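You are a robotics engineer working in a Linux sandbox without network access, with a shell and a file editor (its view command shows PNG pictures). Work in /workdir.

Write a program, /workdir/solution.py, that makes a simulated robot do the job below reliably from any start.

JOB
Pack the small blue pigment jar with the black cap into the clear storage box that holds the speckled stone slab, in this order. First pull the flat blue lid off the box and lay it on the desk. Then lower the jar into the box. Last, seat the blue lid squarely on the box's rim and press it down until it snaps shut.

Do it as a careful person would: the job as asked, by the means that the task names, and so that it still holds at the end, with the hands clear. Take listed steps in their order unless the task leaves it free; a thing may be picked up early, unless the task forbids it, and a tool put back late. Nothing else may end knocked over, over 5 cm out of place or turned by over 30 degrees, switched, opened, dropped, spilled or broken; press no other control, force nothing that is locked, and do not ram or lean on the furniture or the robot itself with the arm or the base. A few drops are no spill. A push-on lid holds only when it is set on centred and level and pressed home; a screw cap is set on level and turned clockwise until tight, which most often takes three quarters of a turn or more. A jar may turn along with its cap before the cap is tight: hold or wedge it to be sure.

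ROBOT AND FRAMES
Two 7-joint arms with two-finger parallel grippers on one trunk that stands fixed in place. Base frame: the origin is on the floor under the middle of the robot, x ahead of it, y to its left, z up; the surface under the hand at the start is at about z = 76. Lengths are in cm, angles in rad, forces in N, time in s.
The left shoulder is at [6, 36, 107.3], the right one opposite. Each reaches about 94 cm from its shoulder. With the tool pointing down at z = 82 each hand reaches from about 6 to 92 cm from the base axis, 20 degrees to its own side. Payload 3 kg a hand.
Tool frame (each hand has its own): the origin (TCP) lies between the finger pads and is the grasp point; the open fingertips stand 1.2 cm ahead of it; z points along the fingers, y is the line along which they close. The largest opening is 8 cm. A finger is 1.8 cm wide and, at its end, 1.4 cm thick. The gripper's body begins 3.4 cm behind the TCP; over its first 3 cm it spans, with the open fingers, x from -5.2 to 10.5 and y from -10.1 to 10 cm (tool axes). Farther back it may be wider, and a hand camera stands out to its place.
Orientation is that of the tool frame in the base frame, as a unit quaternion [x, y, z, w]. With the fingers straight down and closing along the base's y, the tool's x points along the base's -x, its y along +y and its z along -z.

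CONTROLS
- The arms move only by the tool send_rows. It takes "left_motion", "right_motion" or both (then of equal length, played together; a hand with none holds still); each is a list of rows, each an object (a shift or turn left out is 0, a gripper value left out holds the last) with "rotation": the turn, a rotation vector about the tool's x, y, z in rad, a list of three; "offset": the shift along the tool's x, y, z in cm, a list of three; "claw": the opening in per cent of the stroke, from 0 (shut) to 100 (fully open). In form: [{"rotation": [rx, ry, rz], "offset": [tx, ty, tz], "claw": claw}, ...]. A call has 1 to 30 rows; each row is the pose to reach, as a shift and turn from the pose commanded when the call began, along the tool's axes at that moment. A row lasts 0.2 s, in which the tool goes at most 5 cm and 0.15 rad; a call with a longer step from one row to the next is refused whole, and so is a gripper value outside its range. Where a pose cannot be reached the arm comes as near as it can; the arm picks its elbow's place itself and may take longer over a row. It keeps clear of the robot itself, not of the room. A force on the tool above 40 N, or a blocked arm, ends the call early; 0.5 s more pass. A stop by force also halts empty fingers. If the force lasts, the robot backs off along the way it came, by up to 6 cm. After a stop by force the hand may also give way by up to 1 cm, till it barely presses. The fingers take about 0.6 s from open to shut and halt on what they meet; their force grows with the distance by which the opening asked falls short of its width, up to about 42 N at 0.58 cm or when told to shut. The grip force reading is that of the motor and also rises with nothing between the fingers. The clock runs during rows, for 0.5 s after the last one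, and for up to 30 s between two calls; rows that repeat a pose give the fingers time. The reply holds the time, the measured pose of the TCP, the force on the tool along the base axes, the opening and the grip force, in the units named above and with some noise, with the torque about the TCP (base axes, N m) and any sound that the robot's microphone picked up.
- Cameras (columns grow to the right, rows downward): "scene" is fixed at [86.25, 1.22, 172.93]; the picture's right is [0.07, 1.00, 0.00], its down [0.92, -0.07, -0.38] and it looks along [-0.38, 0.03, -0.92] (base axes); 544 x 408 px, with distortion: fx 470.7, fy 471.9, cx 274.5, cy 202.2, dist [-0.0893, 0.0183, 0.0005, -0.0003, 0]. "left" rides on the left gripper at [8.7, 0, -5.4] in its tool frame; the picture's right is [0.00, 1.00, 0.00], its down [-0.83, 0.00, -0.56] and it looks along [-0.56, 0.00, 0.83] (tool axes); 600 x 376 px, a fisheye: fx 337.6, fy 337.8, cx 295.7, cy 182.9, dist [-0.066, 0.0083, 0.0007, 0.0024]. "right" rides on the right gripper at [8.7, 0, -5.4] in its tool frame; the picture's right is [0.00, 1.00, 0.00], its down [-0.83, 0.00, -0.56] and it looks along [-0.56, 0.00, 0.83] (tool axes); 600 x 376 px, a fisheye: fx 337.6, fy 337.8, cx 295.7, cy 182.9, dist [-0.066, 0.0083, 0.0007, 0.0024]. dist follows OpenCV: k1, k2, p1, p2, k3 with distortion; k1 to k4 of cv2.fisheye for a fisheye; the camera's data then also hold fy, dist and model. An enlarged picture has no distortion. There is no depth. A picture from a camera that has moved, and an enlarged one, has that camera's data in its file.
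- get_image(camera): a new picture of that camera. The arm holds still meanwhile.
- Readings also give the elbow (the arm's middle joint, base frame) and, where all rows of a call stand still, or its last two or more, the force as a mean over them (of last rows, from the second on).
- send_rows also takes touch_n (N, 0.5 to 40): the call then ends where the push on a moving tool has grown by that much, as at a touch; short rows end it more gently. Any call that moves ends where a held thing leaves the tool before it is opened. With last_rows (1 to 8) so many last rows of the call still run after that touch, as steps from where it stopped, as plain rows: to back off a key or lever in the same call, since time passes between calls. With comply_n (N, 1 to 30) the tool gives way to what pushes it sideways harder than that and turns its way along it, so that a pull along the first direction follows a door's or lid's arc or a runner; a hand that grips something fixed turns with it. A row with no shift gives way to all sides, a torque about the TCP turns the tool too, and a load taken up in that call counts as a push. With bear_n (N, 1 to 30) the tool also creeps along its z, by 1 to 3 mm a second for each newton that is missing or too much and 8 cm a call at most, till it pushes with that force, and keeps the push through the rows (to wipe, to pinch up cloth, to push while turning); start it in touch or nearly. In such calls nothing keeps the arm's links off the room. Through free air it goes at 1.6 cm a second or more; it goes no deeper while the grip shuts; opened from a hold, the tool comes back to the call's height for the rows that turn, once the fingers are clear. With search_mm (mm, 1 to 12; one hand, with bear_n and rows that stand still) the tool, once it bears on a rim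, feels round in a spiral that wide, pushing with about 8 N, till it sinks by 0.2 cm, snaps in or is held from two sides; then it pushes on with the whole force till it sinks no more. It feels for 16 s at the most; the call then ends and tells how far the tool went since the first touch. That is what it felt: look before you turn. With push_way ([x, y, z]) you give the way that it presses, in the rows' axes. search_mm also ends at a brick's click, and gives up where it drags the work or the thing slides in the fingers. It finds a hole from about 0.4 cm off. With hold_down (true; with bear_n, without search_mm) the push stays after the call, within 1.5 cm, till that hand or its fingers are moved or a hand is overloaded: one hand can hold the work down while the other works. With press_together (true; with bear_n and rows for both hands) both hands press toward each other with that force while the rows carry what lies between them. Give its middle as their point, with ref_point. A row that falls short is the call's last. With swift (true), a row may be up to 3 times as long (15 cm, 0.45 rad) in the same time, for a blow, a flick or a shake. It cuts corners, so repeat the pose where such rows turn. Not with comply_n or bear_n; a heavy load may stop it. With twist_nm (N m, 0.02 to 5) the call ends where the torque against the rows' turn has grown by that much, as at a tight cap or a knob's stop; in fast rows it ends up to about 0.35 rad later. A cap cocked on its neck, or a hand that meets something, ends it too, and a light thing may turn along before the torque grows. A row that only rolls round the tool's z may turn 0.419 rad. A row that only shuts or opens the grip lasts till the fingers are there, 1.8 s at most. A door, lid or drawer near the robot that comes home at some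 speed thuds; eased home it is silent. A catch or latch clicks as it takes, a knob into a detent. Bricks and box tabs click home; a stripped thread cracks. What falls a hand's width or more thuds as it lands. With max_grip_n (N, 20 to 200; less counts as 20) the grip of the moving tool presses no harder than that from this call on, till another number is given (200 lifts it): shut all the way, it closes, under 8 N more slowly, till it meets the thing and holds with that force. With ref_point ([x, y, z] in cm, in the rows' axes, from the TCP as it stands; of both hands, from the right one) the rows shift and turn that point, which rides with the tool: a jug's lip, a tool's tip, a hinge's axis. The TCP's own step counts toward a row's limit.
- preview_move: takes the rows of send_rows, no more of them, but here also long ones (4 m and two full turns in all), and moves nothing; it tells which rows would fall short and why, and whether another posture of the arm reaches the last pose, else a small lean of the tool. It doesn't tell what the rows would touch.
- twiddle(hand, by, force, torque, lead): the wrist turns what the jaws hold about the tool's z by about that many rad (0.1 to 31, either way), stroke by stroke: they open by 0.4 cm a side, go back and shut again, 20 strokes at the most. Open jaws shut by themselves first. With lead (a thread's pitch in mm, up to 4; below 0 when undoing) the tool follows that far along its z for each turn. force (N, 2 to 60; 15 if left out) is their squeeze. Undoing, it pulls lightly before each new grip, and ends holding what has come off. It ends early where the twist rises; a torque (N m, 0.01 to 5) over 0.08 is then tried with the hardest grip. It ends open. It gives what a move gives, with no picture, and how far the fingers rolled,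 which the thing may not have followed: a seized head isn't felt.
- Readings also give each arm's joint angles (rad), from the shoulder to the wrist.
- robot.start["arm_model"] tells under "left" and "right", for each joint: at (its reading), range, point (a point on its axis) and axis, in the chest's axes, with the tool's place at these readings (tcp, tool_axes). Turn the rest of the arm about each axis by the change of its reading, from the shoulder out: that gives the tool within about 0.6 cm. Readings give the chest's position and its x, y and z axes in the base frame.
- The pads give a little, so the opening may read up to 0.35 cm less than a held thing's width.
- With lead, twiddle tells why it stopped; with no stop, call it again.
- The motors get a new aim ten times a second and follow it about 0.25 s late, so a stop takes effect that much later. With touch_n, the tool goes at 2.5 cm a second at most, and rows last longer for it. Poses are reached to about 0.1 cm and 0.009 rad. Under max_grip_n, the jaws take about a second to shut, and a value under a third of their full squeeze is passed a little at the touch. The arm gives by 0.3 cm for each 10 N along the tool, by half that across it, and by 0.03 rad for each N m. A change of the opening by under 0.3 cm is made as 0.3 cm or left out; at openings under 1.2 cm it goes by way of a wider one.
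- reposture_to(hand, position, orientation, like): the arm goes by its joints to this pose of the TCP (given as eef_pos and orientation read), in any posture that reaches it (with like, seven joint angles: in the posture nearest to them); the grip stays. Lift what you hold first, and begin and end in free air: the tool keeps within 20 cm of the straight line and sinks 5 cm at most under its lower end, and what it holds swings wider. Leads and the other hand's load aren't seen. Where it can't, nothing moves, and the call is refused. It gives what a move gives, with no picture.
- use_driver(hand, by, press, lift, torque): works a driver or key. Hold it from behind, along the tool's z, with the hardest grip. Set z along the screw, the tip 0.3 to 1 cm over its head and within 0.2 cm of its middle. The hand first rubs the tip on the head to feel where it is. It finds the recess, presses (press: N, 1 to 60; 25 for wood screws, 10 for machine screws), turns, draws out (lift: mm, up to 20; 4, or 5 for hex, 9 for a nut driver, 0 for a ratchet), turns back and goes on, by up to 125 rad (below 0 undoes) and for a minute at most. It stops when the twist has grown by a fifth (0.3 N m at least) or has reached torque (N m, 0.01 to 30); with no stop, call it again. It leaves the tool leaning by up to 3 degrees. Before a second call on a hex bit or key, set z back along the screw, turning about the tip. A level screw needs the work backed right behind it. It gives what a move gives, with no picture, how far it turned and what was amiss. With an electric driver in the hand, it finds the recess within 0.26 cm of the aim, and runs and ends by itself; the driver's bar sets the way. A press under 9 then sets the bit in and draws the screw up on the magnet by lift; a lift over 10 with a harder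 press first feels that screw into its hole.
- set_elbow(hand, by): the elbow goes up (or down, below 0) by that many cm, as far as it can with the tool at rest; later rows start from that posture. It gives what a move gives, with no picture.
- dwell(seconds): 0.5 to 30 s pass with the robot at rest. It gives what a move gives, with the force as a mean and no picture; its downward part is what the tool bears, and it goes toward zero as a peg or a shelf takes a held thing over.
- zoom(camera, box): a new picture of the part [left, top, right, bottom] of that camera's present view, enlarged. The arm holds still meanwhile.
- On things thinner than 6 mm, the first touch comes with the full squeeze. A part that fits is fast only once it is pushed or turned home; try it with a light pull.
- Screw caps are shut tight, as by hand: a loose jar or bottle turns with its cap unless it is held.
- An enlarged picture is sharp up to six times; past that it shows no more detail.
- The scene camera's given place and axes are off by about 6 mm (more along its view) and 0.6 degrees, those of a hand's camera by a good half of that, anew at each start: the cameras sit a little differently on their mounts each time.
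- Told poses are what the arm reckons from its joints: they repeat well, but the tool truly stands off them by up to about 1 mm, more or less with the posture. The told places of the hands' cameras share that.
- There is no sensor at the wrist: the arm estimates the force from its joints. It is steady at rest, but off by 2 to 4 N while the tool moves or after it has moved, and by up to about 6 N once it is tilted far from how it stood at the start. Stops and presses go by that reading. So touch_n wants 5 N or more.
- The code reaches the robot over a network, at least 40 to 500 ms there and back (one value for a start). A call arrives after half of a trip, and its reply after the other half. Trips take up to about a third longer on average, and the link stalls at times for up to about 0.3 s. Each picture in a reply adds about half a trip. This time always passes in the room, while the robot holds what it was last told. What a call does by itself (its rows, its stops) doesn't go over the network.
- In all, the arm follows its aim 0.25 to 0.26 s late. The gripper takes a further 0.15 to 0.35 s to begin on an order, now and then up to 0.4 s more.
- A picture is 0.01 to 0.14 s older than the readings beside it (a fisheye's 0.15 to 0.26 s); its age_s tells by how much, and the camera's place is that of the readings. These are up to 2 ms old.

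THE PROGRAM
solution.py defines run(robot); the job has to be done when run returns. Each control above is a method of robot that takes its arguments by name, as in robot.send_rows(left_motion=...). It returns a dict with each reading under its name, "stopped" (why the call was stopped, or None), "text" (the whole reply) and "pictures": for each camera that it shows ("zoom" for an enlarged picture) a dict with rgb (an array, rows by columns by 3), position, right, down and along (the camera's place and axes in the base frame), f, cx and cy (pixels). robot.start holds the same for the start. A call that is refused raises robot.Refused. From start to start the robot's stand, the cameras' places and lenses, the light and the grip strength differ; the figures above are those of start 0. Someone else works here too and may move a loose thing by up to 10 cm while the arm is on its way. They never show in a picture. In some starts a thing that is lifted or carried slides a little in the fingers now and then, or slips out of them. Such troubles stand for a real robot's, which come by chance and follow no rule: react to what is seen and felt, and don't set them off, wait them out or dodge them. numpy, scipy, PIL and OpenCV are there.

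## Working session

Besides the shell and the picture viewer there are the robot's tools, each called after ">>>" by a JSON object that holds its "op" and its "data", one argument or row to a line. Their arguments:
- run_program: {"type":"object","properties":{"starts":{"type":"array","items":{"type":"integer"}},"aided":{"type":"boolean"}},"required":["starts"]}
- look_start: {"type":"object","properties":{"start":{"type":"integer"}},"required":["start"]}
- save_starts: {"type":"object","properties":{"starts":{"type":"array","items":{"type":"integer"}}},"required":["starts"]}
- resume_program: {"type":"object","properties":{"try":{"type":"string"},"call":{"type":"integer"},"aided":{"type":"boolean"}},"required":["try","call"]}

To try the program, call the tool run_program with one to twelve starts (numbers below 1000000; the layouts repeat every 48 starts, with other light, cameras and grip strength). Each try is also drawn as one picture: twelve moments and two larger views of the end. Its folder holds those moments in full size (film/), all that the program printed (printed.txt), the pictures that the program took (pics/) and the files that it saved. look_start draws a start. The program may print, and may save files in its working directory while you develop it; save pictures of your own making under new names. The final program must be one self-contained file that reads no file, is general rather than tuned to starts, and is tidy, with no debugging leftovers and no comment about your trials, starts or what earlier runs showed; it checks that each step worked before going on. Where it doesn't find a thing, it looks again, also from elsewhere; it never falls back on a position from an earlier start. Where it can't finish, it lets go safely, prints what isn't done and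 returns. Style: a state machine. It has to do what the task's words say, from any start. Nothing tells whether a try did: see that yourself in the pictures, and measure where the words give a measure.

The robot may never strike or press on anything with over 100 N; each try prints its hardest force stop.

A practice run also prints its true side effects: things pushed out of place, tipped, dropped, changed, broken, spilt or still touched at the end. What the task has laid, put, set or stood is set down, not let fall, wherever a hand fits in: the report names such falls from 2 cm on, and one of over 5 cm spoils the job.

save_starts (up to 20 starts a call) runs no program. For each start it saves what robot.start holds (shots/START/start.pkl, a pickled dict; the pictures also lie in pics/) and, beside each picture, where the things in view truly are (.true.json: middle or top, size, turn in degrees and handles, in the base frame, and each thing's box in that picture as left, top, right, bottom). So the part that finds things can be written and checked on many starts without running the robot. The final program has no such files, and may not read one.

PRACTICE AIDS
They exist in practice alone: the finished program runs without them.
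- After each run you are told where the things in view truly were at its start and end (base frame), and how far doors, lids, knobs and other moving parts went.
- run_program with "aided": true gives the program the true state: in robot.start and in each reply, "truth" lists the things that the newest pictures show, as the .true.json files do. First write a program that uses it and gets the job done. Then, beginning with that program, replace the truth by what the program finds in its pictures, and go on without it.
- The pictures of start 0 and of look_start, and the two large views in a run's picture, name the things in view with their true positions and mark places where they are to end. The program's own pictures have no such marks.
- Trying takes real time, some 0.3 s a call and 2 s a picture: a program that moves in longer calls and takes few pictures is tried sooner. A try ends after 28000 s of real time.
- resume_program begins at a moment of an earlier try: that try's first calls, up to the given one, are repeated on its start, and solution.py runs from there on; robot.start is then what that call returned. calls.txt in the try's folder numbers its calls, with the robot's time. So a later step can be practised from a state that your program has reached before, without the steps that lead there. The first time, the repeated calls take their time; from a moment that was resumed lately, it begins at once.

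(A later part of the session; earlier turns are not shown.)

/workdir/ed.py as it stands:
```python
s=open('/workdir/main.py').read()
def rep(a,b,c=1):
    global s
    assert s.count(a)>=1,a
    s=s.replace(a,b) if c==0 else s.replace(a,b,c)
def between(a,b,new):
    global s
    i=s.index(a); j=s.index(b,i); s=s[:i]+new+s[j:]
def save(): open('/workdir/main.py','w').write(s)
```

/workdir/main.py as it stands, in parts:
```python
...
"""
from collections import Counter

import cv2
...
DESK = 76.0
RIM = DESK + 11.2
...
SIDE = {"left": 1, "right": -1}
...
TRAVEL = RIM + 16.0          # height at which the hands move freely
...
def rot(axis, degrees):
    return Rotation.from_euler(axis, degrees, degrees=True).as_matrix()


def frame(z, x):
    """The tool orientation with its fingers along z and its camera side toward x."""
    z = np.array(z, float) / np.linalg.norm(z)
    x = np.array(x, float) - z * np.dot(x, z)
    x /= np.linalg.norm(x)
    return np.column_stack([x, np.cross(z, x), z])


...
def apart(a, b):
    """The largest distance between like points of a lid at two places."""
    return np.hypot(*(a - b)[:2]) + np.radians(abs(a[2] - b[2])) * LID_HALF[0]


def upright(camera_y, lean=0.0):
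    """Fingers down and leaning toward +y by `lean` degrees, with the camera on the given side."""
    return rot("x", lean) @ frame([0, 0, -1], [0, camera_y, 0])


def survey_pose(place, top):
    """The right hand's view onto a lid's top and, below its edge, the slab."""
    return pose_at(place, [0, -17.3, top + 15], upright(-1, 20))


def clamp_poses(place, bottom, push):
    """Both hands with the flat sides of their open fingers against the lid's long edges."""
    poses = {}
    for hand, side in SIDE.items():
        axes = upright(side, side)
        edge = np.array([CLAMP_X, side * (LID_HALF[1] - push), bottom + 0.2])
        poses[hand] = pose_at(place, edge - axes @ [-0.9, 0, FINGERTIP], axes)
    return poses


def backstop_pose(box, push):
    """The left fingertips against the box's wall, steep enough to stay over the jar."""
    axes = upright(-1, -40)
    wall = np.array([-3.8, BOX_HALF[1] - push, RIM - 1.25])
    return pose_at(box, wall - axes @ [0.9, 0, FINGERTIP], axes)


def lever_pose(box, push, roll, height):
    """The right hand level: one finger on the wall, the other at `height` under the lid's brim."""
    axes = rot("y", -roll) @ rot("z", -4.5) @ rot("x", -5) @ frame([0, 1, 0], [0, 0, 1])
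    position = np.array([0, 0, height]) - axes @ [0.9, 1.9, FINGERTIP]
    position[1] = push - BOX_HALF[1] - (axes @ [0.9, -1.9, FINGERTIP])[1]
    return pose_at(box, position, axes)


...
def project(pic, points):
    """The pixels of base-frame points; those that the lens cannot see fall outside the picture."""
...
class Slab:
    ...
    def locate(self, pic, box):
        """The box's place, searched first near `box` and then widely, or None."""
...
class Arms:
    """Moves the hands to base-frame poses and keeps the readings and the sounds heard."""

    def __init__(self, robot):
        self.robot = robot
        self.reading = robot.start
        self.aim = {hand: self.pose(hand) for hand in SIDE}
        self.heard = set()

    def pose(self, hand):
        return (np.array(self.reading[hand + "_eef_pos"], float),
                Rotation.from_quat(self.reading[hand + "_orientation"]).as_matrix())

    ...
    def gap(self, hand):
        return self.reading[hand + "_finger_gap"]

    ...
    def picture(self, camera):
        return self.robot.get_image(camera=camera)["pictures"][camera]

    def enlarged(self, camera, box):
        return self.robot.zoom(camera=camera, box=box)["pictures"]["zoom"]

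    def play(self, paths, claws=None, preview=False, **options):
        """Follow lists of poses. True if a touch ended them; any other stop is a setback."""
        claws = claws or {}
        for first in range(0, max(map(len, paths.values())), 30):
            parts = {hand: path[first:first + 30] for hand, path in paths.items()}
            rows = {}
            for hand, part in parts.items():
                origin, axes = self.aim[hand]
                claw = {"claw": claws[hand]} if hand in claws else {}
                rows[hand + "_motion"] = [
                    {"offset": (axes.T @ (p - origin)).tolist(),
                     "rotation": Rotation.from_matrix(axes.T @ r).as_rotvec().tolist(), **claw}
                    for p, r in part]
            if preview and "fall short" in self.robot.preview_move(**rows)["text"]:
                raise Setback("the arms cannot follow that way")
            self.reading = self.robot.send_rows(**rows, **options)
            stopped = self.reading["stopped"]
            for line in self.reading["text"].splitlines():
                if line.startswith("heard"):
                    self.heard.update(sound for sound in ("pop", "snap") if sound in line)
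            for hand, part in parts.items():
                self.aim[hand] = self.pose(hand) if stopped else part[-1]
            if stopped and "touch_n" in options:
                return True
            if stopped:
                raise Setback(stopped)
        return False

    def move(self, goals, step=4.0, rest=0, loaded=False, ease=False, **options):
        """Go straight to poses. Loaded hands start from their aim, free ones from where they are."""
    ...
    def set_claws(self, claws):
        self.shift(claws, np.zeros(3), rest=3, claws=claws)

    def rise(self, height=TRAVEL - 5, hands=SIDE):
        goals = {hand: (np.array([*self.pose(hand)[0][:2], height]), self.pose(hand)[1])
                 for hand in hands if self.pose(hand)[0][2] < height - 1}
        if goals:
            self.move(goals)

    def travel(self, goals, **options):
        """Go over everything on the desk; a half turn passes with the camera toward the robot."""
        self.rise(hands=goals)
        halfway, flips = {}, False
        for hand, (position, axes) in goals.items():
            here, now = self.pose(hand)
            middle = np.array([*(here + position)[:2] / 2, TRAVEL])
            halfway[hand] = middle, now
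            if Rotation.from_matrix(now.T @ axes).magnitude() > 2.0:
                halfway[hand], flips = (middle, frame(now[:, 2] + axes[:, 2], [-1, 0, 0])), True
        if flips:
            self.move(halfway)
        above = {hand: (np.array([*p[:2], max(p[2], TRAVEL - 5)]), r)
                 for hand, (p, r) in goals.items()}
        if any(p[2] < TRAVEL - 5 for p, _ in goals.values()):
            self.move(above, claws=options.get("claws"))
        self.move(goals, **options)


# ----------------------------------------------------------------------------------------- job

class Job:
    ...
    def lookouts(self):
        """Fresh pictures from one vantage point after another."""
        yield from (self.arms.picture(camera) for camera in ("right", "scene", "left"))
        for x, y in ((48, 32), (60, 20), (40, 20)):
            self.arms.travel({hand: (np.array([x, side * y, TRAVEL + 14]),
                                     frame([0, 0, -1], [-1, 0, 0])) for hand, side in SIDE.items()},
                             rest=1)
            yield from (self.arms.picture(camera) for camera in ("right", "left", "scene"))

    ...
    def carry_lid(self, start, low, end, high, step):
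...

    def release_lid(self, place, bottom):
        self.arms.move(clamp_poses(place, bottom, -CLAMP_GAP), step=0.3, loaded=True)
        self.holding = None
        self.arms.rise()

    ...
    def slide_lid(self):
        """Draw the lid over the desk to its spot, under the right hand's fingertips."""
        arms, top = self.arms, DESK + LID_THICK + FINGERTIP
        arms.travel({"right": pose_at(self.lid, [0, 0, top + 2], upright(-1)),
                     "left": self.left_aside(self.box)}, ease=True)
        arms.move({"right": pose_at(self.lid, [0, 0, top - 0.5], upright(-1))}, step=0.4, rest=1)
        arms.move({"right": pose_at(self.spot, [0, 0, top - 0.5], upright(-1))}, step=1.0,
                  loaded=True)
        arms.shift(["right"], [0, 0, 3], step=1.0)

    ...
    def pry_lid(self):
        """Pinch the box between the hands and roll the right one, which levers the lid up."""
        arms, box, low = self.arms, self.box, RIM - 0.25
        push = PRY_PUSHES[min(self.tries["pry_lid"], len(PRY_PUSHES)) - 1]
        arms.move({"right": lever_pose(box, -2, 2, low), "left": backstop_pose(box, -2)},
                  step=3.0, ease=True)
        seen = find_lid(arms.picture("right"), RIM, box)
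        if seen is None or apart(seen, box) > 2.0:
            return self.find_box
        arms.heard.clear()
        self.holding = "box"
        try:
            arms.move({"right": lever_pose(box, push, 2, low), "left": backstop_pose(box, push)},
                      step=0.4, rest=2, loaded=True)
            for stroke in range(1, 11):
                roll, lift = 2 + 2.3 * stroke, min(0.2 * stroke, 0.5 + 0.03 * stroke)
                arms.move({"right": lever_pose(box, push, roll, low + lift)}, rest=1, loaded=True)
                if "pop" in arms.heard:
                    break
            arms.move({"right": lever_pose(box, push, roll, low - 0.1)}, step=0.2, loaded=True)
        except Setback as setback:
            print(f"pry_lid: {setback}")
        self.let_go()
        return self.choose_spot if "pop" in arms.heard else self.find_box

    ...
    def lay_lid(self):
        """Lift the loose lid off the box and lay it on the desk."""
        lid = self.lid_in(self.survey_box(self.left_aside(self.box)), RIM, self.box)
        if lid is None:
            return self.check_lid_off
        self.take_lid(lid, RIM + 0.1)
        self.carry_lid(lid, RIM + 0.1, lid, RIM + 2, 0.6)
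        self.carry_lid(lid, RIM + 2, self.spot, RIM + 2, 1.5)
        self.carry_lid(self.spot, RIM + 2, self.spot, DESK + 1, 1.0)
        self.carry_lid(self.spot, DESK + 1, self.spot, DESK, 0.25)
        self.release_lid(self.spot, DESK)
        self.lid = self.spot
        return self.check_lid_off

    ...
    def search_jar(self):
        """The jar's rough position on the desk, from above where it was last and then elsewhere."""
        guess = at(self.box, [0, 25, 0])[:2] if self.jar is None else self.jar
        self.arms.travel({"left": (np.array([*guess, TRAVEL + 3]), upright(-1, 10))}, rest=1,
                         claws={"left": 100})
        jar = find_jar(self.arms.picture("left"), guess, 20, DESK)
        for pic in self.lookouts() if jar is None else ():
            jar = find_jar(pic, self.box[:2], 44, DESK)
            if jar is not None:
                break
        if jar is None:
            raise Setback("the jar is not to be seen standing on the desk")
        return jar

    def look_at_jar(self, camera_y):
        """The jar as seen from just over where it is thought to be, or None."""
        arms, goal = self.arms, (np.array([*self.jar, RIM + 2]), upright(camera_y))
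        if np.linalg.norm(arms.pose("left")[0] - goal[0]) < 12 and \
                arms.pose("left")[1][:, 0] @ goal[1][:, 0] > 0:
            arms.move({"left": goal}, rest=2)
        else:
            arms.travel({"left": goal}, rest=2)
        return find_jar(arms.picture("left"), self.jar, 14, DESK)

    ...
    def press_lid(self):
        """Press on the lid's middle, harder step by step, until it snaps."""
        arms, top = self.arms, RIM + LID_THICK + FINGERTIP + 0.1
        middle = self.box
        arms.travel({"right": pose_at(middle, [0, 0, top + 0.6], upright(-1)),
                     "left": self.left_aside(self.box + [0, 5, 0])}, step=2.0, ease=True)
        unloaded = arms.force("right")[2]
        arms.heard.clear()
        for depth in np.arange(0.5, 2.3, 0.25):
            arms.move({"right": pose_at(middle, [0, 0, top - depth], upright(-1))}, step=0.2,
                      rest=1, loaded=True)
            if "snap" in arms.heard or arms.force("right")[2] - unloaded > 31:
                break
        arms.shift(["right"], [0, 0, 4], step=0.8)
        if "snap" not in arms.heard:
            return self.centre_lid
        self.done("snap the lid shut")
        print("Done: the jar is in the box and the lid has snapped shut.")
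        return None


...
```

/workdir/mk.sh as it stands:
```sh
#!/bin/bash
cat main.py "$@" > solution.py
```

```bash
cd /workdir && cat runs/022_start8/printed.txt | head -30; sed -n 8,22p runs/022_start8/calls.txt | cut -c1-260; echo; cat runs/022_start13/printed.txt | cut -c1-600| head -20; sed -n 55,70p runs/022_start13/calls.txt | cut -c1-260; echo; cat runs/022_start7/printed.txt | cut -c1-600; ls runs/022_start13
```

```text
find_box@0 err [-0.12 -0.01  0.2 ] cam [ 0.32 -0.63  0.  ] 
pry_lid@13 <heard: pop> F [ -1.7 -14.9  -1.7] was [  0.  -14.2  -2.2] <heard: snap> F [ -3.2 -16.3  10. ] was [ -1.7 -14.9  -1.7] spot [ -0.5  -31.25  -0.2 ] 
lay_lid@36 lid-box [ 0.01 -0.03  0.  ] true [0. 0. 0.] sq15 <stopped in row 5 (right hand): the force on the tool passed its limit at 48 N (the reading> lay_lid: stopped in row 5 (right hand): the force on the tool passed its limit at 48 N (the readings are from after the stop); the commanded pose is now the measured one

lay_lid@65 {B 64.6 -26.3 81.6 0 0} {L 64.6 -26.3 87.9 0 0} lay_lid: the box is not to be seen

lay_lid@100 lay_lid: the box is not to be seen

lay_lid@142 lay_lid: the box is not to be seen

lay_lid@184 lay_lid: the box is not to be seen

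lay_lid@226 lay_lid: the box is not to be seen
Not done: take the lid off, put the jar into the box, snap the lid shut. Stuck at lay_lid: the box is not to be seen.
8 16.5 s send_rows
9 16.7 s get_image
10 19.6 s send_rows
11 20.8 s send_rows
12 21.9 s send_rows
13 23.1 s send_rows
14 24.2 s send_rows
15 25.8 s send_rows
16 28.1 s send_rows
17 29.8 s send_rows
18 33.0 s send_rows
19 36.5 s send_rows
20 36.8 s get_image
21 40.0 s send_rows
22 43.9 s send_rows


find_box@0 err [-0.05 -0.12  0.19] cam [-0.06  0.69  0.  ] 
pry_lid@12 <heard: pop> F [ -1.6 -15.1  -0.2] was [ -2.1 -14.9   0.5] spot [ -0.5  -31.25  -0.19] 
lay_lid@32 lid-box [-0.01 -0.01 -0.07] true [0.  0.1 0. ] sq14 {L 64.6 -26.3 76.7 0 0} 
stow_jar@64 {J 63.9 23.3 79.7 3 0} {J 62.8 21.5 79.7 4 0} jarerr [ 0.01 -0.13] <heard: thud> <stopped in row 6 (left hand): the held thing left the tool; the commanded pose is now the > stow_jar: stopped in row 6 (left hand): the held thing left the tool; the commanded pose is now the measured one

stow_jar@110 {J 54.5 26.1 78.6 4 91} stow_jar: the jar is not to be seen standing on the desk

stow_jar@145 stow_jar: the jar is not to be seen standing still

stow_jar@201 stow_jar: the jar is not to be seen standing on the desk

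stow_jar@227 stow_jar: the jar is not to be seen standing on the desk

stow_jar@250 stow_jar: the jar is not to be seen standing on the desk
Not done: put the jar into the box, snap the lid shut. Stuck at stow_jar: the jar is not to be seen standing on the desk.
55 90.5 s send_rows
56 92.1 s send_rows
57 92.1 s get_image
58 95.6 s send_rows
59 95.7 s get_image
60 97.7 s send_rows
61 99.6 s send_rows
62 106.2 s send_rows
63 108.1 s send_rows
64 109.9 s send_rows
65 111.3 s send_rows
66 111.4 s zoom
67 114.8 s send_rows
68 118.0 s send_rows
69 118.1 s get_image
70 118.3 s get_image


find_box@0 err [-0.04 -0.08  0.  ] cam [-0.27  0.29  0.  ] 
pry_lid@13 <heard: pop> F [ -4.2 -15.2   1.8] was [ -2.1 -14.7  -1.7] spot [ -0.5  -31.25  -0.  ] 
lay_lid@34 lid-box [-0.   -0.03  0.02] true [0. 0. 0.] sq16 {L 54.4 -26.4 76.7 0 0} 
stow_jar@68 jarerr [-0.03 -0.06] <stopped in row 6 (left hand): the held thing left the tool; the commanded pose is now the > stow_jar: stopped in row 6 (left hand): the held thing left the tool; the commanded pose is now the measured one

stow_jar@104 {J 61.2 30.8 79.7 0 0} {J 60.8 36.4 79.7 -3 0} jarerr [-0.02 -0.14] {J 55.2 5 93.4 -2 0} <stopped in row 12 (left hand): the force on the tool changed by as much as was asked; the > {J 55 5 81.3 -2 0} 
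replace_lid@149 sq18 
centre_lid@183 {L 55.1 4.7 88.1 0 0} lid-box [ 0.   -0.03 -0.07] true [-0.1  0.   0. ] 
press_lid@184 <heard: snap> F [-1.4 -3.5 16.6] was [-0.2 -2.3 13. ] Done: the jar is in the box and the lid has snapped shut.
calls.txt
film
film.png
pics
printed.txt
solution.py
```

View /workdir/runs/022_start13/pics/086_left.png

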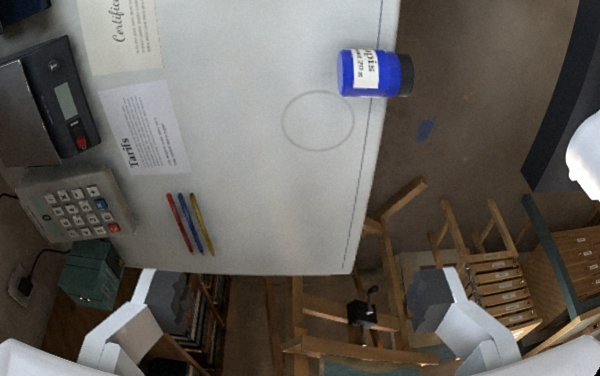

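```bash
cd /workdir && cat > x1.py <<'EOF'

np.set_printoptions(precision=2, suppress=True, linewidth=200)
DEPTH=0.45
def tr(rep,name='lapis jar'):
    for t in rep.get('truth') or []:
        if t['name']==name: return np.array([*t['centre'],t.get('yaw') or 0,t.get('tilt') or 0])
def run(robot):
    a=Arms(robot)
    print(robot.start.get('arm_model',{}).get('left'))
    J=tr(robot.get_image(camera='left')); print('jar',J)
    a.move({'left':(np.array([*J[:2],DESK+7.5-DEPTH]),upright(1))},step=0.5)
    a.set_claws({'left':0}); print('gap',a.gap('left'),a.reading['left_gripper_force'])
    robot.get_image(camera='left')
    try:
        a.move({'left':(np.array([*J[:2],RIM+9.5]),upright(1))},step=2.5)
        a.move({'left':(np.array([65,5,RIM+9.5]),upright(1))},step=2.5)
    except Setback as e: print(e)
    print(a.reading['text'])
    print(tr(robot.get_image(camera='left')))
    robot.dwell(seconds=2)
    print(tr(robot.get_image(camera='left')))
EOF
./mk.sh x1.py; ls runs | tail -3
```

```text
022_start7
022_start8
022_start9
```

>>> {"op": "resume_program", "data": {
  "try": "022_start13",
  "call": 57,
  "aided": true
}}

```text
start 13: the program ran to its end; ended at 102 s after 8 calls; force stops 0; side effects: lapis jar was dropped, not set down; lapis jar was let fall 10 cm into its place; picture: runs/023_start13/film.png
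truly, at the start (base frame, cm): clear storage box middle [65.0, 5.0, 81.6], turned -90.0 degrees; lapis jar middle [68.0, 30.0, 79.7], turned -90.0 degrees; storage box lid middle [65.0, 5.0, 87.9], turned -90.0 degrees; price list middle [83.2, 35.0, 76.0], its own corners [[77.7, 42.3, 76.0], [78.2, 27.3, 76.0], [88.7, 27.7, 76.0], [88.2, 42.7, 76.0]], 100% lying open; ink slab middle [65.0, 5.0, 77.0], turned 0.0 degrees
truly, at the end (base frame, cm): clear storage box middle [65.0, 4.8, 81.6], turned -89.0 degrees; lapis jar middle [54.9, 18.9, 78.6], turned -76.0 degrees; ink slab middle [65.1, 4.8, 77.0], turned 1.0 degrees; certificate middle [83.2, 18.0, 76.0], turned -92.0 degrees; storage box lid middle [64.6, -26.3, 76.7], turned -90.0 degrees; price list middle [83.2, 35.0, 76.0], its own corners [[77.7, 42.3, 76.0], [78.2, 27.3, 76.0], [88.7, 27.7, 76.0], [88.2, 42.7, 76.0]], 100% lying open; padded envelope middle [83.4, -17.0, 76.4], turned -87.0 degrees; tare key middle [92.3, 21.5, 78.9], slid to -0.0 (shut 0.0, open 0.3); leaflet middle [83.2, 1.0, 76.0], its own corners [[77.9, 8.5, 76.0], [78.0, -6.5, 76.0], [88.5, -6.5, 76.0], [88.4, 8.5, 76.0]], 100% lying open; letter scale switch middle [92.1, 33.3, 79.3], slid to 0.0 (shut 0.0, open 1.4); ink pad middle [83.0, -32.0, 76.7], turned -90.0 degrees; adder plus key middle [93.9, 42.5, 79.5], slid to -0.0 (shut 0.0, open 0.3); seal embosser lever middle [104.0, -10.5, 88.5], turned to -0.0 degrees (shut 0.0, open 20.0); hole punch lever middle [99.6, 8.0, 82.6], turned to -0.0 degrees (shut 0.0, open 20.0); blunt pencil middle [78.5, 54.8, 76.4], turned 1.0 degrees; blunt pencil middle [80.5, 54.8, 76.4], turned 1.0 degrees
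truly, parts that move: seal embosser lever turns from 0 (shut) to 20 (open) degrees: -0 at the start, -0 to -0 on the way, -0 at the end; hole punch lever turns from 0 (shut) to 20 (open) degrees: -0 at the start, -0 to -0 on the way, -0 at the end; letter scale switch slides from 0 (shut) to 14 (open) mm: 0 at the start, 0 to 0 on the way, 0 at the end; desk stamp drawer slides from 0 (shut) to 360 (open) mm: 0 at the start, 0 to 0 on the way, 0 at the end; tare key slides from 0 (shut) to 3 (open) mm: -0 at the start, -0 to -0 on the way, -0 at the end; desk card drawer slides from 0 (shut) to 360 (open) mm: 0 at the start, 0 to 0 on the way, 0 at the end; adder plus key slides from 0 (shut) to 3 (open) mm: -0 at the start, -0 to -0 on the way, -0 at the end; adder equals key slides from 0 (shut) to 3 (open) mm: -0 at the start, -0 to -0 on the way, -0 at the end
{'at': [-0.01518, -0.13177, 0.06231, 2.12232, 0.00908, 1.15104, 0.04311], 'range': [[-2.86234, 2.86234], [-1.72788, 1.72788], [-2.86234, 2.86234], [0.10472, 3.03687], [-2.86234, 2.86234], [-0.57596, 3.12414], [-3.64774, 2.07694]], 'point': [[6.0, 36.0, 0.0], [6.0, 36.0, 0.0], [1.85, 35.94, 31.33], [10.02, 35.55, 32.41], [48.4, 33.83, 24.29], [48.4, 33.83, 24.29], [57.2, 33.45, 13.59]], 'axis': [[0.0, 0.0, -1.0], [-0.0152, 0.9999, 0.0], [0.1314, 0.002, -0.9913], [0.0465, 0.9989, 0.0082], [-0.9123, 0.0391, 0.4077], [0.0427, 0.9991, -0.0002], [0.0001, 0.0002, 1.0]], 'slides': [False, False, False, False, False, False, False], 'tcp': [57.19, 33.45, 3.59], 'tool_axes': [[-1.0, -0.0004, 0.0001], [-0.0004, 1.0, -0.0002], [-0.0001, -0.0002, -1.0]]}
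jar [ 62.8  21.5  79.7 -86.    0. ]
gap 5.12 42.3
stopped in row 6 (left hand): the held thing left the tool; the commanded pose is now the measured one
clock: 99.3
left_eef_pos: [62.76, 21.45, 96.7]
left_orientation: [0.708, 0.707, 0.0, 0.0]
left_ft_force: [0.0, 0.2, 1.8]
left_moment: [0.04, 0.15, -0.08]
left_finger_gap: 4.12
left_gripper_force: 0.0
left_joint angles: [0.007, 0.239, 0.253, 2.049, -0.079, 0.862, -1.269]
left_elbow: [21.19, 33.8, 136.1]
right_eef_pos: [65.24, -12.46, 103.49]
right_orientation: [0.702, -0.691, -0.124, -0.121]
right_ft_force: [-0.7, -0.4, 1.8]
right_moment: [0.02, -0.17, -0.01]
right_finger_gap: 8.0
right_gripper_force: 0.0
right_joint angles: [0.152, 0.258, 0.164, 1.868, 0.36, 0.951, -1.478]
right_elbow: [21.49, -32.27, 135.8]
left joints allow a turn about the tool's z of: [2.443, -3.491]
chest position: [0.01, -0.01, 107.27]
chest axes: [[1.0, 0.0, -0.0001], [0.0, 1.0, 0.0], [0.0001, 0.0, 1.0]]
stopped in row 6 (left hand): the held thing left the tool; the commanded pose is now the measured one
[ 54.8  19.1  78.6 -76.   90. ]
[ 54.9  18.9  78.6 -76.   91. ]
```

```bash
cd /workdir && ls && ls runs | tail -3 && ls runs/023_start13 runs/023_start13/pics runs/023_start13/film
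```

```text
a1.py
dev.py
ed.py
lib.py
main.py
mk.sh
mont.py
mp.py
old
pics
runs
shots
solution.py
start0
summ.py
t1.py
t2.py
t3.py
t4.py
vt.py
x1.py
022_start8
022_start9
023_start13
runs/023_start13:
calls.txt
film
film.png
pics
printed.txt
solution.py

runs/023_start13/film:
00_0s.png
01_15s.png
02_20s.png
03_32s.png
04_39s.png
05_53s.png
06_60s.png
07_72s.png
08_79s.png
09_90s.png
10_95s.png
11_102s.png

runs/023_start13/pics:
072_left.json
072_left.png
073_left.json
073_left.png
077_left.json
077_left.png
079_left.json
079_left.png
082_left.json
082_left.png
```

View /workdir/runs/023_start13/film.png

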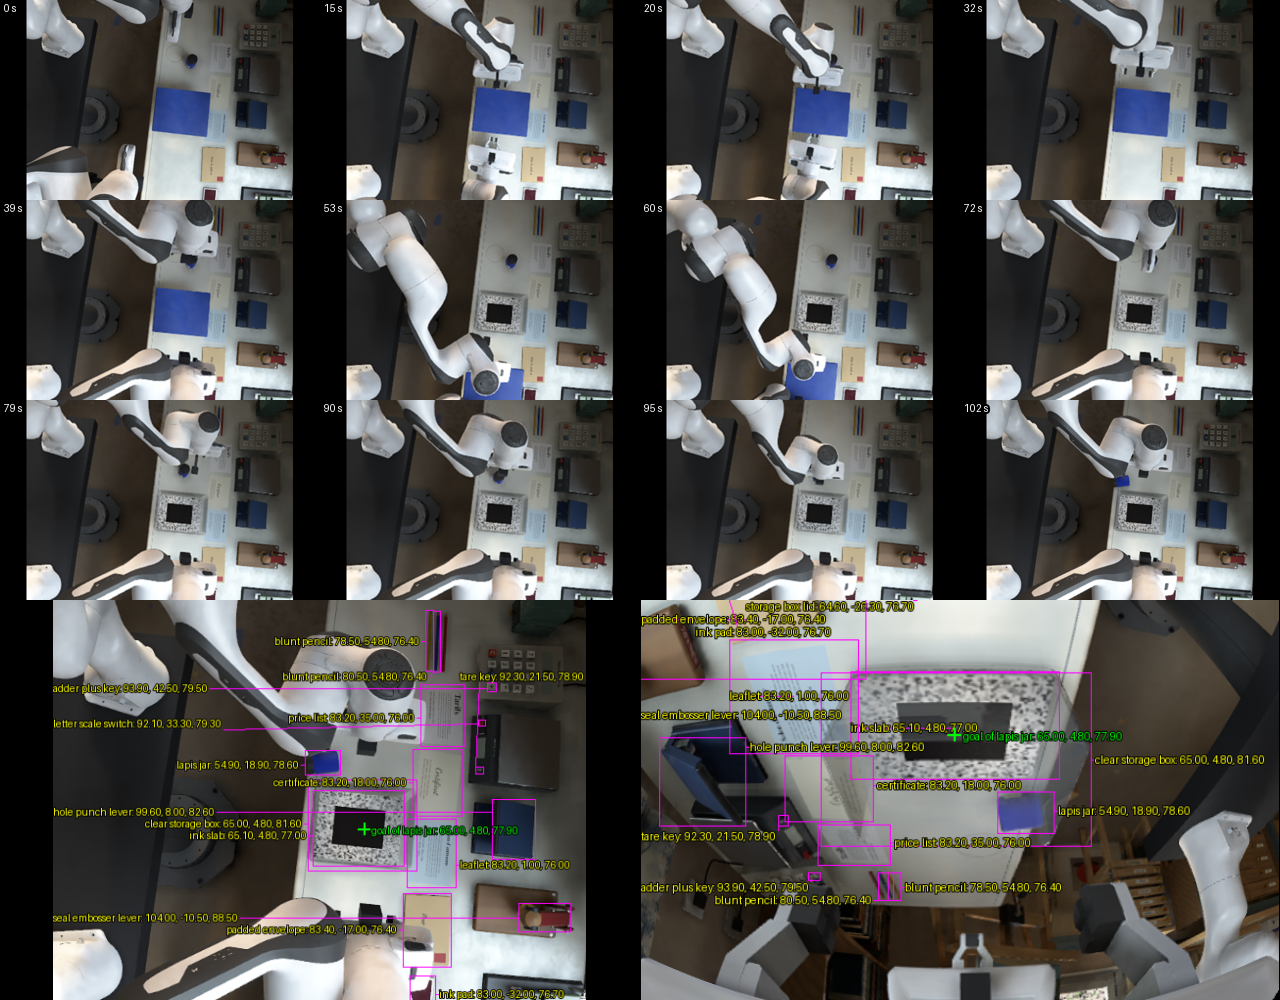

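```bash
cd /workdir && sed -i 's/^DEPTH=0.45/DEPTH=1.5/; s/a.set_claws({.left.:0}); print/a.shift(["left"],np.zeros(3),rest=6,claws={"left":0},max_grip_n=20); print/; /arm_model/d; s/print(a.reading\[.text.\])/print(a.gap("left"))/' x1.py && cat x1.py && ./mk.sh x1.py
```

```text
np.set_printoptions(precision=2, suppress=True, linewidth=200)
DEPTH=1.5
def tr(rep,name='lapis jar'):
    for t in rep.get('truth') or []:
        if t['name']==name: return np.array([*t['centre'],t.get('yaw') or 0,t.get('tilt') or 0])
def run(robot):
    a=Arms(robot)
    J=tr(robot.get_image(camera='left')); print('jar',J)
    a.move({'left':(np.array([*J[:2],DESK+7.5-DEPTH]),upright(1))},step=0.5)
    a.shift(["left"],np.zeros(3),rest=6,claws={"left":0},max_grip_n=20); print('gap',a.gap('left'),a.reading['left_gripper_force'])
    robot.get_image(camera='left')
    try:
        a.move({'left':(np.array([*J[:2],RIM+9.5]),upright(1))},step=2.5)
        a.move({'left':(np.array([65,5,RIM+9.5]),upright(1))},step=2.5)
    except Setback as e: print(e)
    print(a.gap("left"))
    print(tr(robot.get_image(camera='left')))
    robot.dwell(seconds=2)
    print(tr(robot.get_image(camera='left')))
```

>>> {"op": "resume_program", "data": {
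  "try": "022_start13",
  "call": 57,
  "aided": true
}}

```text
start 13: the program ran to its end; ended at 105 s after 8 calls; force stops 0; side effects: lapis jar was dropped, not set down; lapis jar was let fall 10 cm into its place; picture: runs/024_start13/film.png
truly, at the start (base frame, cm): clear storage box middle [65.0, 5.0, 81.6], turned -90.0 degrees; lapis jar middle [68.0, 30.0, 79.7], turned -90.0 degrees; storage box lid middle [65.0, 5.0, 87.9], turned -90.0 degrees; price list middle [83.2, 35.0, 76.0], its own corners [[77.7, 42.3, 76.0], [78.2, 27.3, 76.0], [88.7, 27.7, 76.0], [88.2, 42.7, 76.0]], 100% lying open; ink slab middle [65.0, 5.0, 77.0], turned 0.0 degrees
truly, at the end (base frame, cm): clear storage box middle [65.0, 4.8, 81.6], turned -89.0 degrees; lapis jar middle [71.9, 21.2, 78.6], turned -91.0 degrees; ink slab middle [65.1, 4.8, 77.0], turned 1.0 degrees; certificate middle [83.2, 18.0, 76.0], turned -92.0 degrees; storage box lid middle [64.6, -26.3, 76.7], turned -90.0 degrees; price list middle [83.2, 35.0, 76.0], its own corners [[77.7, 42.3, 76.0], [78.2, 27.3, 76.0], [88.7, 27.7, 76.0], [88.2, 42.7, 76.0]], 100% lying open; padded envelope middle [83.4, -17.0, 76.4], turned -87.0 degrees; tare key middle [92.3, 21.5, 78.9], slid to -0.0 (shut 0.0, open 0.3); leaflet middle [83.2, 1.0, 76.0], its own corners [[77.9, 8.5, 76.0], [78.0, -6.5, 76.0], [88.5, -6.5, 76.0], [88.4, 8.5, 76.0]], 100% lying open; letter scale switch middle [92.1, 33.3, 79.3], slid to 0.0 (shut 0.0, open 1.4); ink pad middle [83.0, -32.0, 76.7], turned -90.0 degrees; adder plus key middle [93.9, 42.5, 79.5], slid to -0.0 (shut 0.0, open 0.3); hole punch lever middle [99.6, 8.0, 82.6], turned to -0.0 degrees (shut 0.0, open 20.0); seal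 embosser lever middle [104.0, -10.5, 88.5], turned to -0.0 degrees (shut 0.0, open 20.0); blunt pencil middle [78.5, 54.8, 76.4], turned 1.0 degrees; blunt pencil middle [80.5, 54.8, 76.4], turned 1.0 degrees
truly, parts that move: seal embosser lever turns from 0 (shut) to 20 (open) degrees: -0 at the start, -0 to -0 on the way, -0 at the end; hole punch lever turns from 0 (shut) to 20 (open) degrees: -0 at the start, -0 to -0 on the way, -0 at the end; letter scale switch slides from 0 (shut) to 14 (open) mm: 0 at the start, 0 to 0 on the way, 0 at the end; desk stamp drawer slides from 0 (shut) to 360 (open) mm: 0 at the start, 0 to 0 on the way, 0 at the end; tare key slides from 0 (shut) to 3 (open) mm: -0 at the start, -0 to -0 on the way, -0 at the end; desk card drawer slides from 0 (shut) to 360 (open) mm: 0 at the start, 0 to 0 on the way, 0 at the end; adder plus key slides from 0 (shut) to 3 (open) mm: -0 at the start, -0 to -0 on the way, -0 at the end; adder equals key slides from 0 (shut) to 3 (open) mm: -0 at the start, -0 to -0 on the way, -0 at the end
jar [ 62.8  21.5  79.7 -86.    0. ]
gap 5.19 17.1
stopped in row 6 (left hand): the held thing left the tool; the commanded pose is now the measured one
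3.59
[ 71.9  21.2  78.6 -91.   90. ]
[ 71.9  21.2  78.6 -91.   90. ]
```

```bash
cd /workdir && tail -4 runs/024_start13/calls.txt && cat > x2.py <<'EOF'

np.set_printoptions(precision=2, suppress=True, linewidth=200)
def downward(heading, lean=0.0):
    return rot("z", heading) @ rot("y", lean) @ frame([0, 0, -1], [1, 0, 0])
def tr(rep,name='lapis jar'):
    for t in rep.get('truth') or []:
        if t['name']==name: return t
def run(robot):
    a=Arms(robot)
    t=tr(robot.get_image(camera='left')); print(t); J=np.array(t['centre'])
    a.set_claws({'left':100})
    for h in (90,180,270):
        a.move({'left':(np.array([*J[:2],RIM+2]),downward(h))},rest=2)
        p=a.picture('left'); c=project(p,J)
        a.enlarged('left',[int(c[0]-70),int(c[1]-70),int(c[0]+70),int(c[1]+70)])
        print(h,a.reading['left_joint angles'])
    for x,y in ((65,33),(55,33),(60,28)):
      for h in (270,250,0):
        o,ax=a.aim['left']
        path=[(np.array([x,y,RIM+3]),downward(hh)) for hh in ([h] if h>100 else [180,90,h])]+[(np.array([x,y,RIM]),downward(h,-70)),(np.array([x,y,DESK+5.3]),downward(h,-70))]
        rows=[{'offset':(ax.T@(p-o)).tolist(),'rotation':Rotation.from_matrix(ax.T@r).as_rotvec().tolist()} for p,r in path]
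        print(x,y,h,robot.preview_move(left_motion=rows)['text'][:300].replace('\n',' | '))
EOF
./mk.sh x2.py
```

```text
62 102.2 s send_rows
63 102.3 s get_image
64 104.9 s dwell
65 105.0 s get_image
```

>>> {"op": "resume_program", "data": {
  "try": "024_start13",
  "call": 65,
  "aided": true
}}

```text
start 13: the program ran to its end; ended at 116 s after 20 calls; force stops 0; side effects: none; picture: runs/025_start13/film.png
truly, at the start (base frame, cm): clear storage box middle [65.0, 5.0, 81.6], turned -90.0 degrees; lapis jar middle [68.0, 30.0, 79.7], turned -90.0 degrees; storage box lid middle [65.0, 5.0, 87.9], turned -90.0 degrees; price list middle [83.2, 35.0, 76.0], its own corners [[77.7, 42.3, 76.0], [78.2, 27.3, 76.0], [88.7, 27.7, 76.0], [88.2, 42.7, 76.0]], 100% lying open; ink slab middle [65.0, 5.0, 77.0], turned 0.0 degrees
truly, at the end (base frame, cm): clear storage box middle [65.0, 4.8, 81.6], turned -89.0 degrees; lapis jar middle [62.6, 21.5, 79.7], turned -84.0 degrees; ink slab middle [65.1, 4.8, 77.0], turned 1.0 degrees; certificate middle [83.2, 18.0, 76.0], turned -92.0 degrees; price list middle [83.2, 35.0, 76.0], its own corners [[77.7, 42.3, 76.0], [78.2, 27.3, 76.0], [88.7, 27.7, 76.0], [88.2, 42.7, 76.0]], 100% lying open; storage box lid middle [64.6, -26.3, 76.7], turned -90.0 degrees; tare key middle [92.3, 21.5, 78.9], slid to -0.0 (shut 0.0, open 0.3); leaflet middle [83.2, 1.0, 76.0], its own corners [[77.9, 8.5, 76.0], [78.0, -6.5, 76.0], [88.5, -6.5, 76.0], [88.4, 8.5, 76.0]], 100% lying open; padded envelope middle [83.4, -17.0, 76.4], turned -87.0 degrees; letter scale switch middle [92.1, 33.3, 79.3], slid to 0.0 (shut 0.0, open 1.4); ink pad middle [83.0, -32.0, 76.7], turned -90.0 degrees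; adder plus key middle [93.9, 42.5, 79.5], slid to -0.0 (shut 0.0, open 0.3); blunt pencil middle [78.5, 54.8, 76.4], turned 1.0 degrees; hole punch lever middle [99.6, 8.0, 82.6], turned to -0.0 degrees (shut 0.0, open 20.0); blunt pencil middle [80.5, 54.8, 76.4], turned 1.0 degrees; adder equals key middle [93.9, 45.5, 79.5], slid to -0.0 (shut 0.0, open 0.3)
truly, parts that move: tare key slides from 0 (shut) to 3 (open) mm: -0 at the start, -0 to -0 on the way, -0 at the end; letter scale switch slides from 0 (shut) to 14 (open) mm: 0 at the start, 0 to 0 on the way, 0 at the end; adder plus key slides from 0 (shut) to 3 (open) mm: -0 at the start, -0 to -0 on the way, -0 at the end; hole punch lever turns from 0 (shut) to 20 (open) degrees: -0 at the start, -0 to -0 on the way, -0 at the end; adder equals key slides from 0 (shut) to 3 (open) mm: -0 at the start, -0 to -0 on the way, -0 at the end
{'name': 'lapis jar', 'centre': [62.6, 21.5, 79.7], 'size': [5.2, 5.2, 7.5], 'yaw': -84.0, 'tilt': 0, 'foot_top_z': [76.0, 83.5]}
90 [0.023, 0.361, 0.232, 2.093, -0.129, 0.698, -1.232]
180 [0.257, 0.354, -0.005, 2.093, 0.007, 0.693, 0.25]
270 [0.49, 0.365, -0.243, 2.089, 0.133, 0.705, 1.723]
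65 33 270 every row is in reach
65 33 250 every row is in reach
65 33 0 left hand would fall short: row 2, 3, 4, 5 (row 2: joint 7 at its end (1 is at the shoulder); short by 0.2 cm and 1.92 rad; no clear posture reaches the last pose from here; it does with the tool turned by [0.087, 0.0, 0.244] rad about the base axes)
55 33 270 every row is in reach
55 33 250 every row is in reach
55 33 0 left hand would fall short: row 2, 3, 4, 5 (row 2: joint 7 at its end (1 is at the shoulder); short by 0.0 cm and 1.833 rad; no clear posture reaches the last pose from here; it does with the tool turned by [0.087, 0.0, 0.244] rad about the base axes)
60 28 270 every row is in reach
60 28 250 every row is in reach
60 28 0 left hand would fall short: row 2, 3, 4, 5 (row 2: joint 2, 7 at its end (1 is at the shoulder); short by 0.2 cm and 1.972 rad; another posture of the arm reaches the last pose)
```

```bash
cd /workdir && ls runs/025_start13/pics | grep png; cat mp.py; python3 mp.py /tmp/m.png 3 runs/025_start13/pics/*zoom*.png && python3 -c "
from PIL import Image; print(Image.open('/tmp/m.png').size)"
```

```text
083_left.png
084_left.png
088_left.png
089_zoom.png
091_left.png
092_zoom.png
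095_left.png
096_zoom.png
import sys,cv2,numpy as np
out=sys.argv[1]; nc=int(sys.argv[2]); fs=sys.argv[3:]
ims=[cv2.imread(f) for f in fs]
H=max(i.shape[0] for i in ims); W=max(i.shape[1] for i in ims)
o=[]
for f,i in zip(fs,ims):
    c=np.zeros((H,W,3),np.uint8); c[:i.shape[0],:i.shape[1]]=i
    cv2.putText(c,f.split('/')[-1][:-4],(5,15),0,0.5,(0,255,0),1); o.append(c)
while len(o)%nc: o.append(o[0]*0)
cv2.imwrite(out,np.vstack([np.hstack(o[i:i+nc]) for i in range(0,len(o),nc)]))
(1800, 600)
```

View /tmp/m.png

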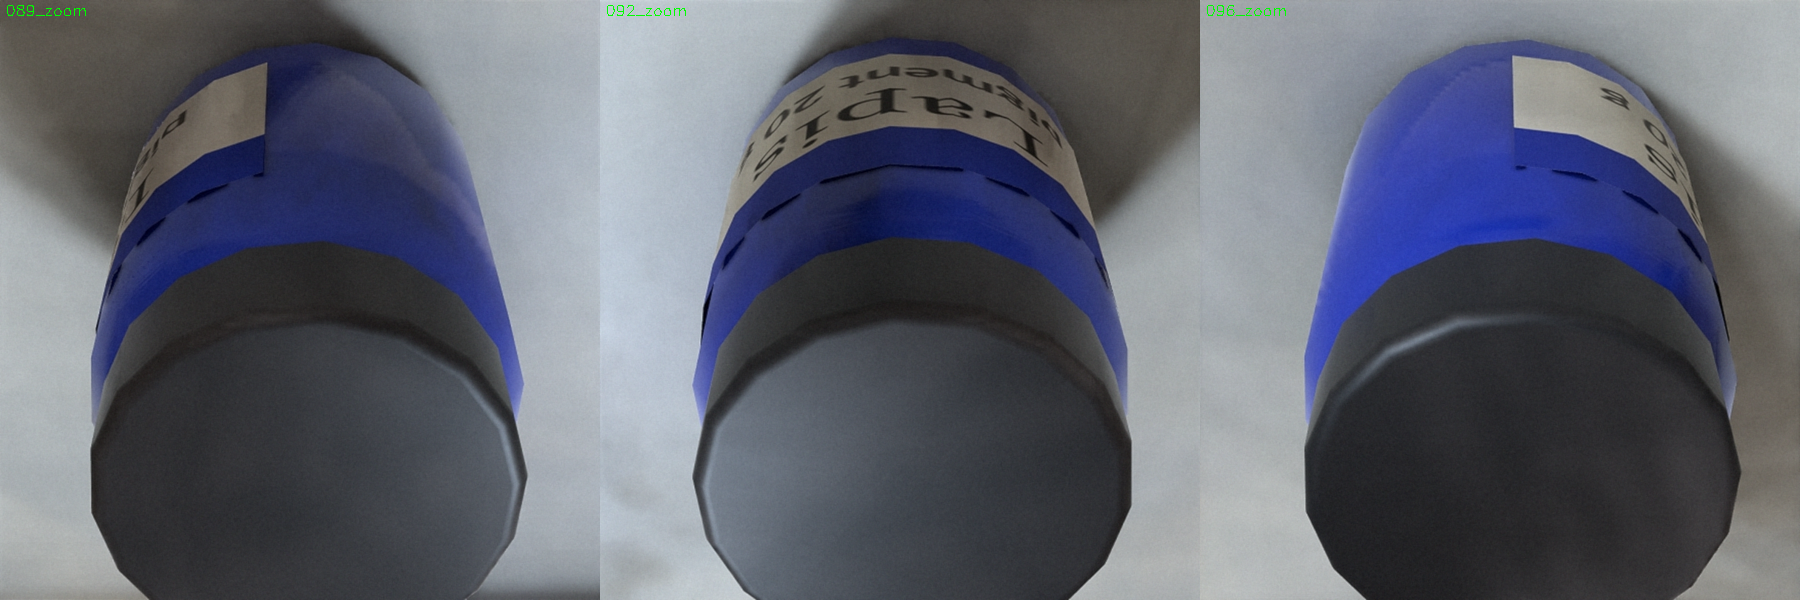

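```bash
cd /workdir && cp main.py old/main_v1.py && cat > e1.py <<'EOF'
from ed import *
between('def upright(camera_y','def survey_pose','''def level(heading):
    return rot("z", heading)[:, 0]


def downward(heading, lean=0.0):
    """Fingers down, with the camera's side toward `heading` and lowered by `lean` degrees."""
    return rot("z", heading) @ rot("y", lean) @ frame([0, 0, -1], [1, 0, 0])


def wrist_turn(hand, axes):
    """The camera's heading, counted so that it does not jump within the wrist's range."""
    heading = np.degrees(np.arctan2(axes[0, 1], -axes[1, 1]))
    return SIDE[hand] * ((SIDE[hand] * heading + 55) % 360 - 55)


''')
rep('upright(-1, 20)','downward(-90, 20)')
rep('upright(side, side)','downward(90 * side, -1)')
rep('upright(-1, -40)','downward(-90, -40)',0)
rep('upright(-1, 10)','downward(-90, 10)',0)
rep('upright(-1)','downward(-90)',0)
rep('upright(1)','downward(90)',0)
rep('upright(camera_y)','downward(90 * camera_y)',0)
rep('''            self.arms.travel({hand: (np.array([x, side * y, TRAVEL + 14]),
                                     frame([0, 0, -1], [-1, 0, 0])) for hand, side in SIDE.items()},
                             rest=1)
''','''            self.arms.travel({hand: (np.array([x, side * y, TRAVEL + 14]), downward(180))
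                              for hand, side in SIDE.items()}, rest=1)
''')
between('    def travel(self, goals','# ----------------------------------------------------------------------------------------- job','''    def travel(self, goals, height=TRAVEL - 5, **options):
        """Go over everything on the desk, turning the way round that the wrist allows."""
        self.rise(height, goals)
        starts = {hand: self.pose(hand) for hand in goals}
        turns = {hand: (wrist_turn(hand, starts[hand][1]), wrist_turn(hand, goals[hand][1]))
                 for hand in goals}
        legs = 1 + int(max(abs(last - first) for first, last in turns.values()) / 115)
        for share in np.arange(1, legs) / legs:
            between = {}
            for hand, (position, axes) in goals.items():
                here, now = starts[hand]
                middle = np.maximum(here + share * (position - here), [-np.inf, -np.inf, height])
                heading = np.interp(share, (0, 1), turns[hand])
                between[hand] = middle, frame(now[:, 2] + axes[:, 2], level(heading))
            self.move(between)
        if any(p[2] < height for p, _ in goals.values()):
            self.move({hand: (np.array([*p[:2], max(p[2], height)]), r)
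                       for hand, (p, r) in goals.items()}, claws=options.get("claws"))
        self.move(goals, **options)


''')
# sounds
rep('from collections import Counter\n','import re\nfrom collections import Counter, namedtuple\n')
rep('keeps the readings and the sounds heard','keeps the readings and the lid\'s last sound')
rep('        self.heard = set()\n','        self.sound = None\n')
rep('''            for line in self.reading["text"].splitlines():
                if line.startswith("heard"):
                    self.heard.update(sound for sound in ("pop", "snap") if sound in line)
''','''            heard = " ".join(re.findall(r"^heard.*", self.reading["text"], re.MULTILINE))
            self.sound = [self.sound, *re.findall("pop|snap", heard)][-1]
''')
rep('        arms.heard.clear()\n','        arms.sound = None\n',0)
rep('''                if "pop" in arms.heard:
                    break
            arms.move({"right": lever_pose(box, push, roll, low - 0.1)}, step=0.2, loaded=True)
''','''                if arms.sound == "pop":
                    break
            for height in (low + lift, low - 0.1):
                arms.move({"right": lever_pose(box, -0.1, roll, height),
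                           "left": backstop_pose(box, -0.1)}, step=0.25, loaded=True)
''')
rep('return self.choose_spot if "pop" in arms.heard else self.find_box','return self.choose_spot if arms.sound == "pop" else self.find_box')
rep('if "snap" in arms.heard or','if arms.sound == "snap" or')
rep('if "snap" not in arms.heard:','if arms.sound != "snap":')
rep('''        self.carry_lid(lid, RIM + 0.1, lid, RIM + 2, 0.6)
''','''        self.carry_lid(lid, RIM + 0.1, lid, RIM + 2, 0.6)
        if not self.box_stays():
            self.carry_lid(lid, RIM + 2, lid, RIM + 0.1, 0.3)
            self.release_lid(lid, RIM + 0.1)
            return self.find_box
''')
rep('''    def release_lid(self''','''    def box_stays(self):
        """Whether the slab is still at its place under the lifted lid."""
        seen = self.slab.locate(self.arms.picture("right"), self.box)
        return seen is not None and apart(seen, self.box) < 1.0

    def release_lid(self''')
save()
EOF
python3 e1.py && grep -n "upright\|heard" main.py; cat > x3.py <<'EOF'

import json
np.set_printoptions(precision=2, suppress=True, linewidth=200)
def tr(rep,name='lapis jar'):
    for t in rep.get('truth') or []:
        if t['name']==name: return t
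def run(robot):
    a=Arms(robot)
    B=np.array(tr(robot.get_image(camera='scene'),'clear storage box')['centre'])
    rng=np.random.default_rng(int(abs(robot.start['left_eef_pos'][0])*100))
    a.travel({'right':(np.array([50,-30,110.]),downward(180))})
    def look(tag=None):
        rep=robot.get_image(camera='left'); t=tr(rep)
        if tag is not None:
            p=dict(rep['pictures']['left']); p['truth']=t; p['cap']=tag; p['box']=B
            import pickle; look.n=getattr(look,'n',0)+1; pickle.dump(p,open('d%02d.pkl'%look.n,'wb'))
        return t
    def settle(J):
        for _ in range(4):
            a.travel({'left':(np.array([*J[:2],RIM+2]),downward(-90))},rest=3,claws={'left':100},height=RIM+2)
            K=np.array(look()['centre'])
            if np.linalg.norm(K-J)<0.2: break
            J=K
        return K
    J=settle(B+[3,25,0])
    for k in range(3):
        R=downward(-90,-70)
        a.travel({'left':(np.array([*J[:2],DESK+5.5])-0.4*R[:,2],R)},step=1.5,ease=True,height=RIM+2)
        a.set_claws({'left':0}); print('gap',a.gap('left'),end=' ')
        cap=rng.uniform(-30,270); P=np.array([B[0]+rng.uniform(-7,10),B[1]+rng.uniform(23,33),DESK+2.6])
        R=downward(cap,20); T=P+1.75*level(cap)-0.4*R[:,2]
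        try:
            a.travel({'left':(T+[0,0,1.5],R)},step=1.5,height=RIM+3)
            a.move({'left':(T-[0,0,0.6],R)},step=0.25,touch_n=5)
        except Setback as e: print(e)
        a.set_claws({'left':100})
        a.rise(RIM+2,['left']); t=look(); print('\ncap %.0f'%cap,P,t); J=np.array(t['centre'])
        a.travel({'left':(np.array([*(B[:2]+[0,25]),TRAVEL+3]),downward(-90,10))},rest=2); look(cap)
        for h in (-90,90):
            a.travel({'left':(np.array([*J[:2],RIM+2]),downward(h))},rest=2,height=RIM+2); t=look(cap)
        J=np.array(t['centre'])
        if t['tilt']<45: continue
        T=J+1.75*level(cap)-0.4*R[:,2]
        a.travel({'left':(T+[0,0,4],R)},height=RIM+2); print(a.move({'left':(T,R)},step=0.5,touch_n=8),end=' '); look(cap)
        a.set_claws({'left':0}); print('gap',a.gap('left'),end=' ')
        R=downward(-90,-70); T=np.array([B[0],B[1]+27,DESK+5.5])-0.4*R[:,2]
        try:
            a.travel({'left':(T+[0,0,2],R)},step=1.5,height=RIM+3)
            print(a.move({'left':(T-[0,0,1.2],R)},step=0.25,touch_n=5),a.pose('left')[0]-T,end=' ')
        except Setback as e: print(e)
        a.set_claws({'left':100})
        a.rise(RIM+2,['left'])
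        J=settle(T); print('stood',look())
EOF
./mk.sh x3.py
```

```text
402:            heard = " ".join(re.findall(r"^heard.*", self.reading["text"], re.MULTILINE))
403:            self.sound = [self.sound, *re.findall("pop|snap", heard)][-1]
```

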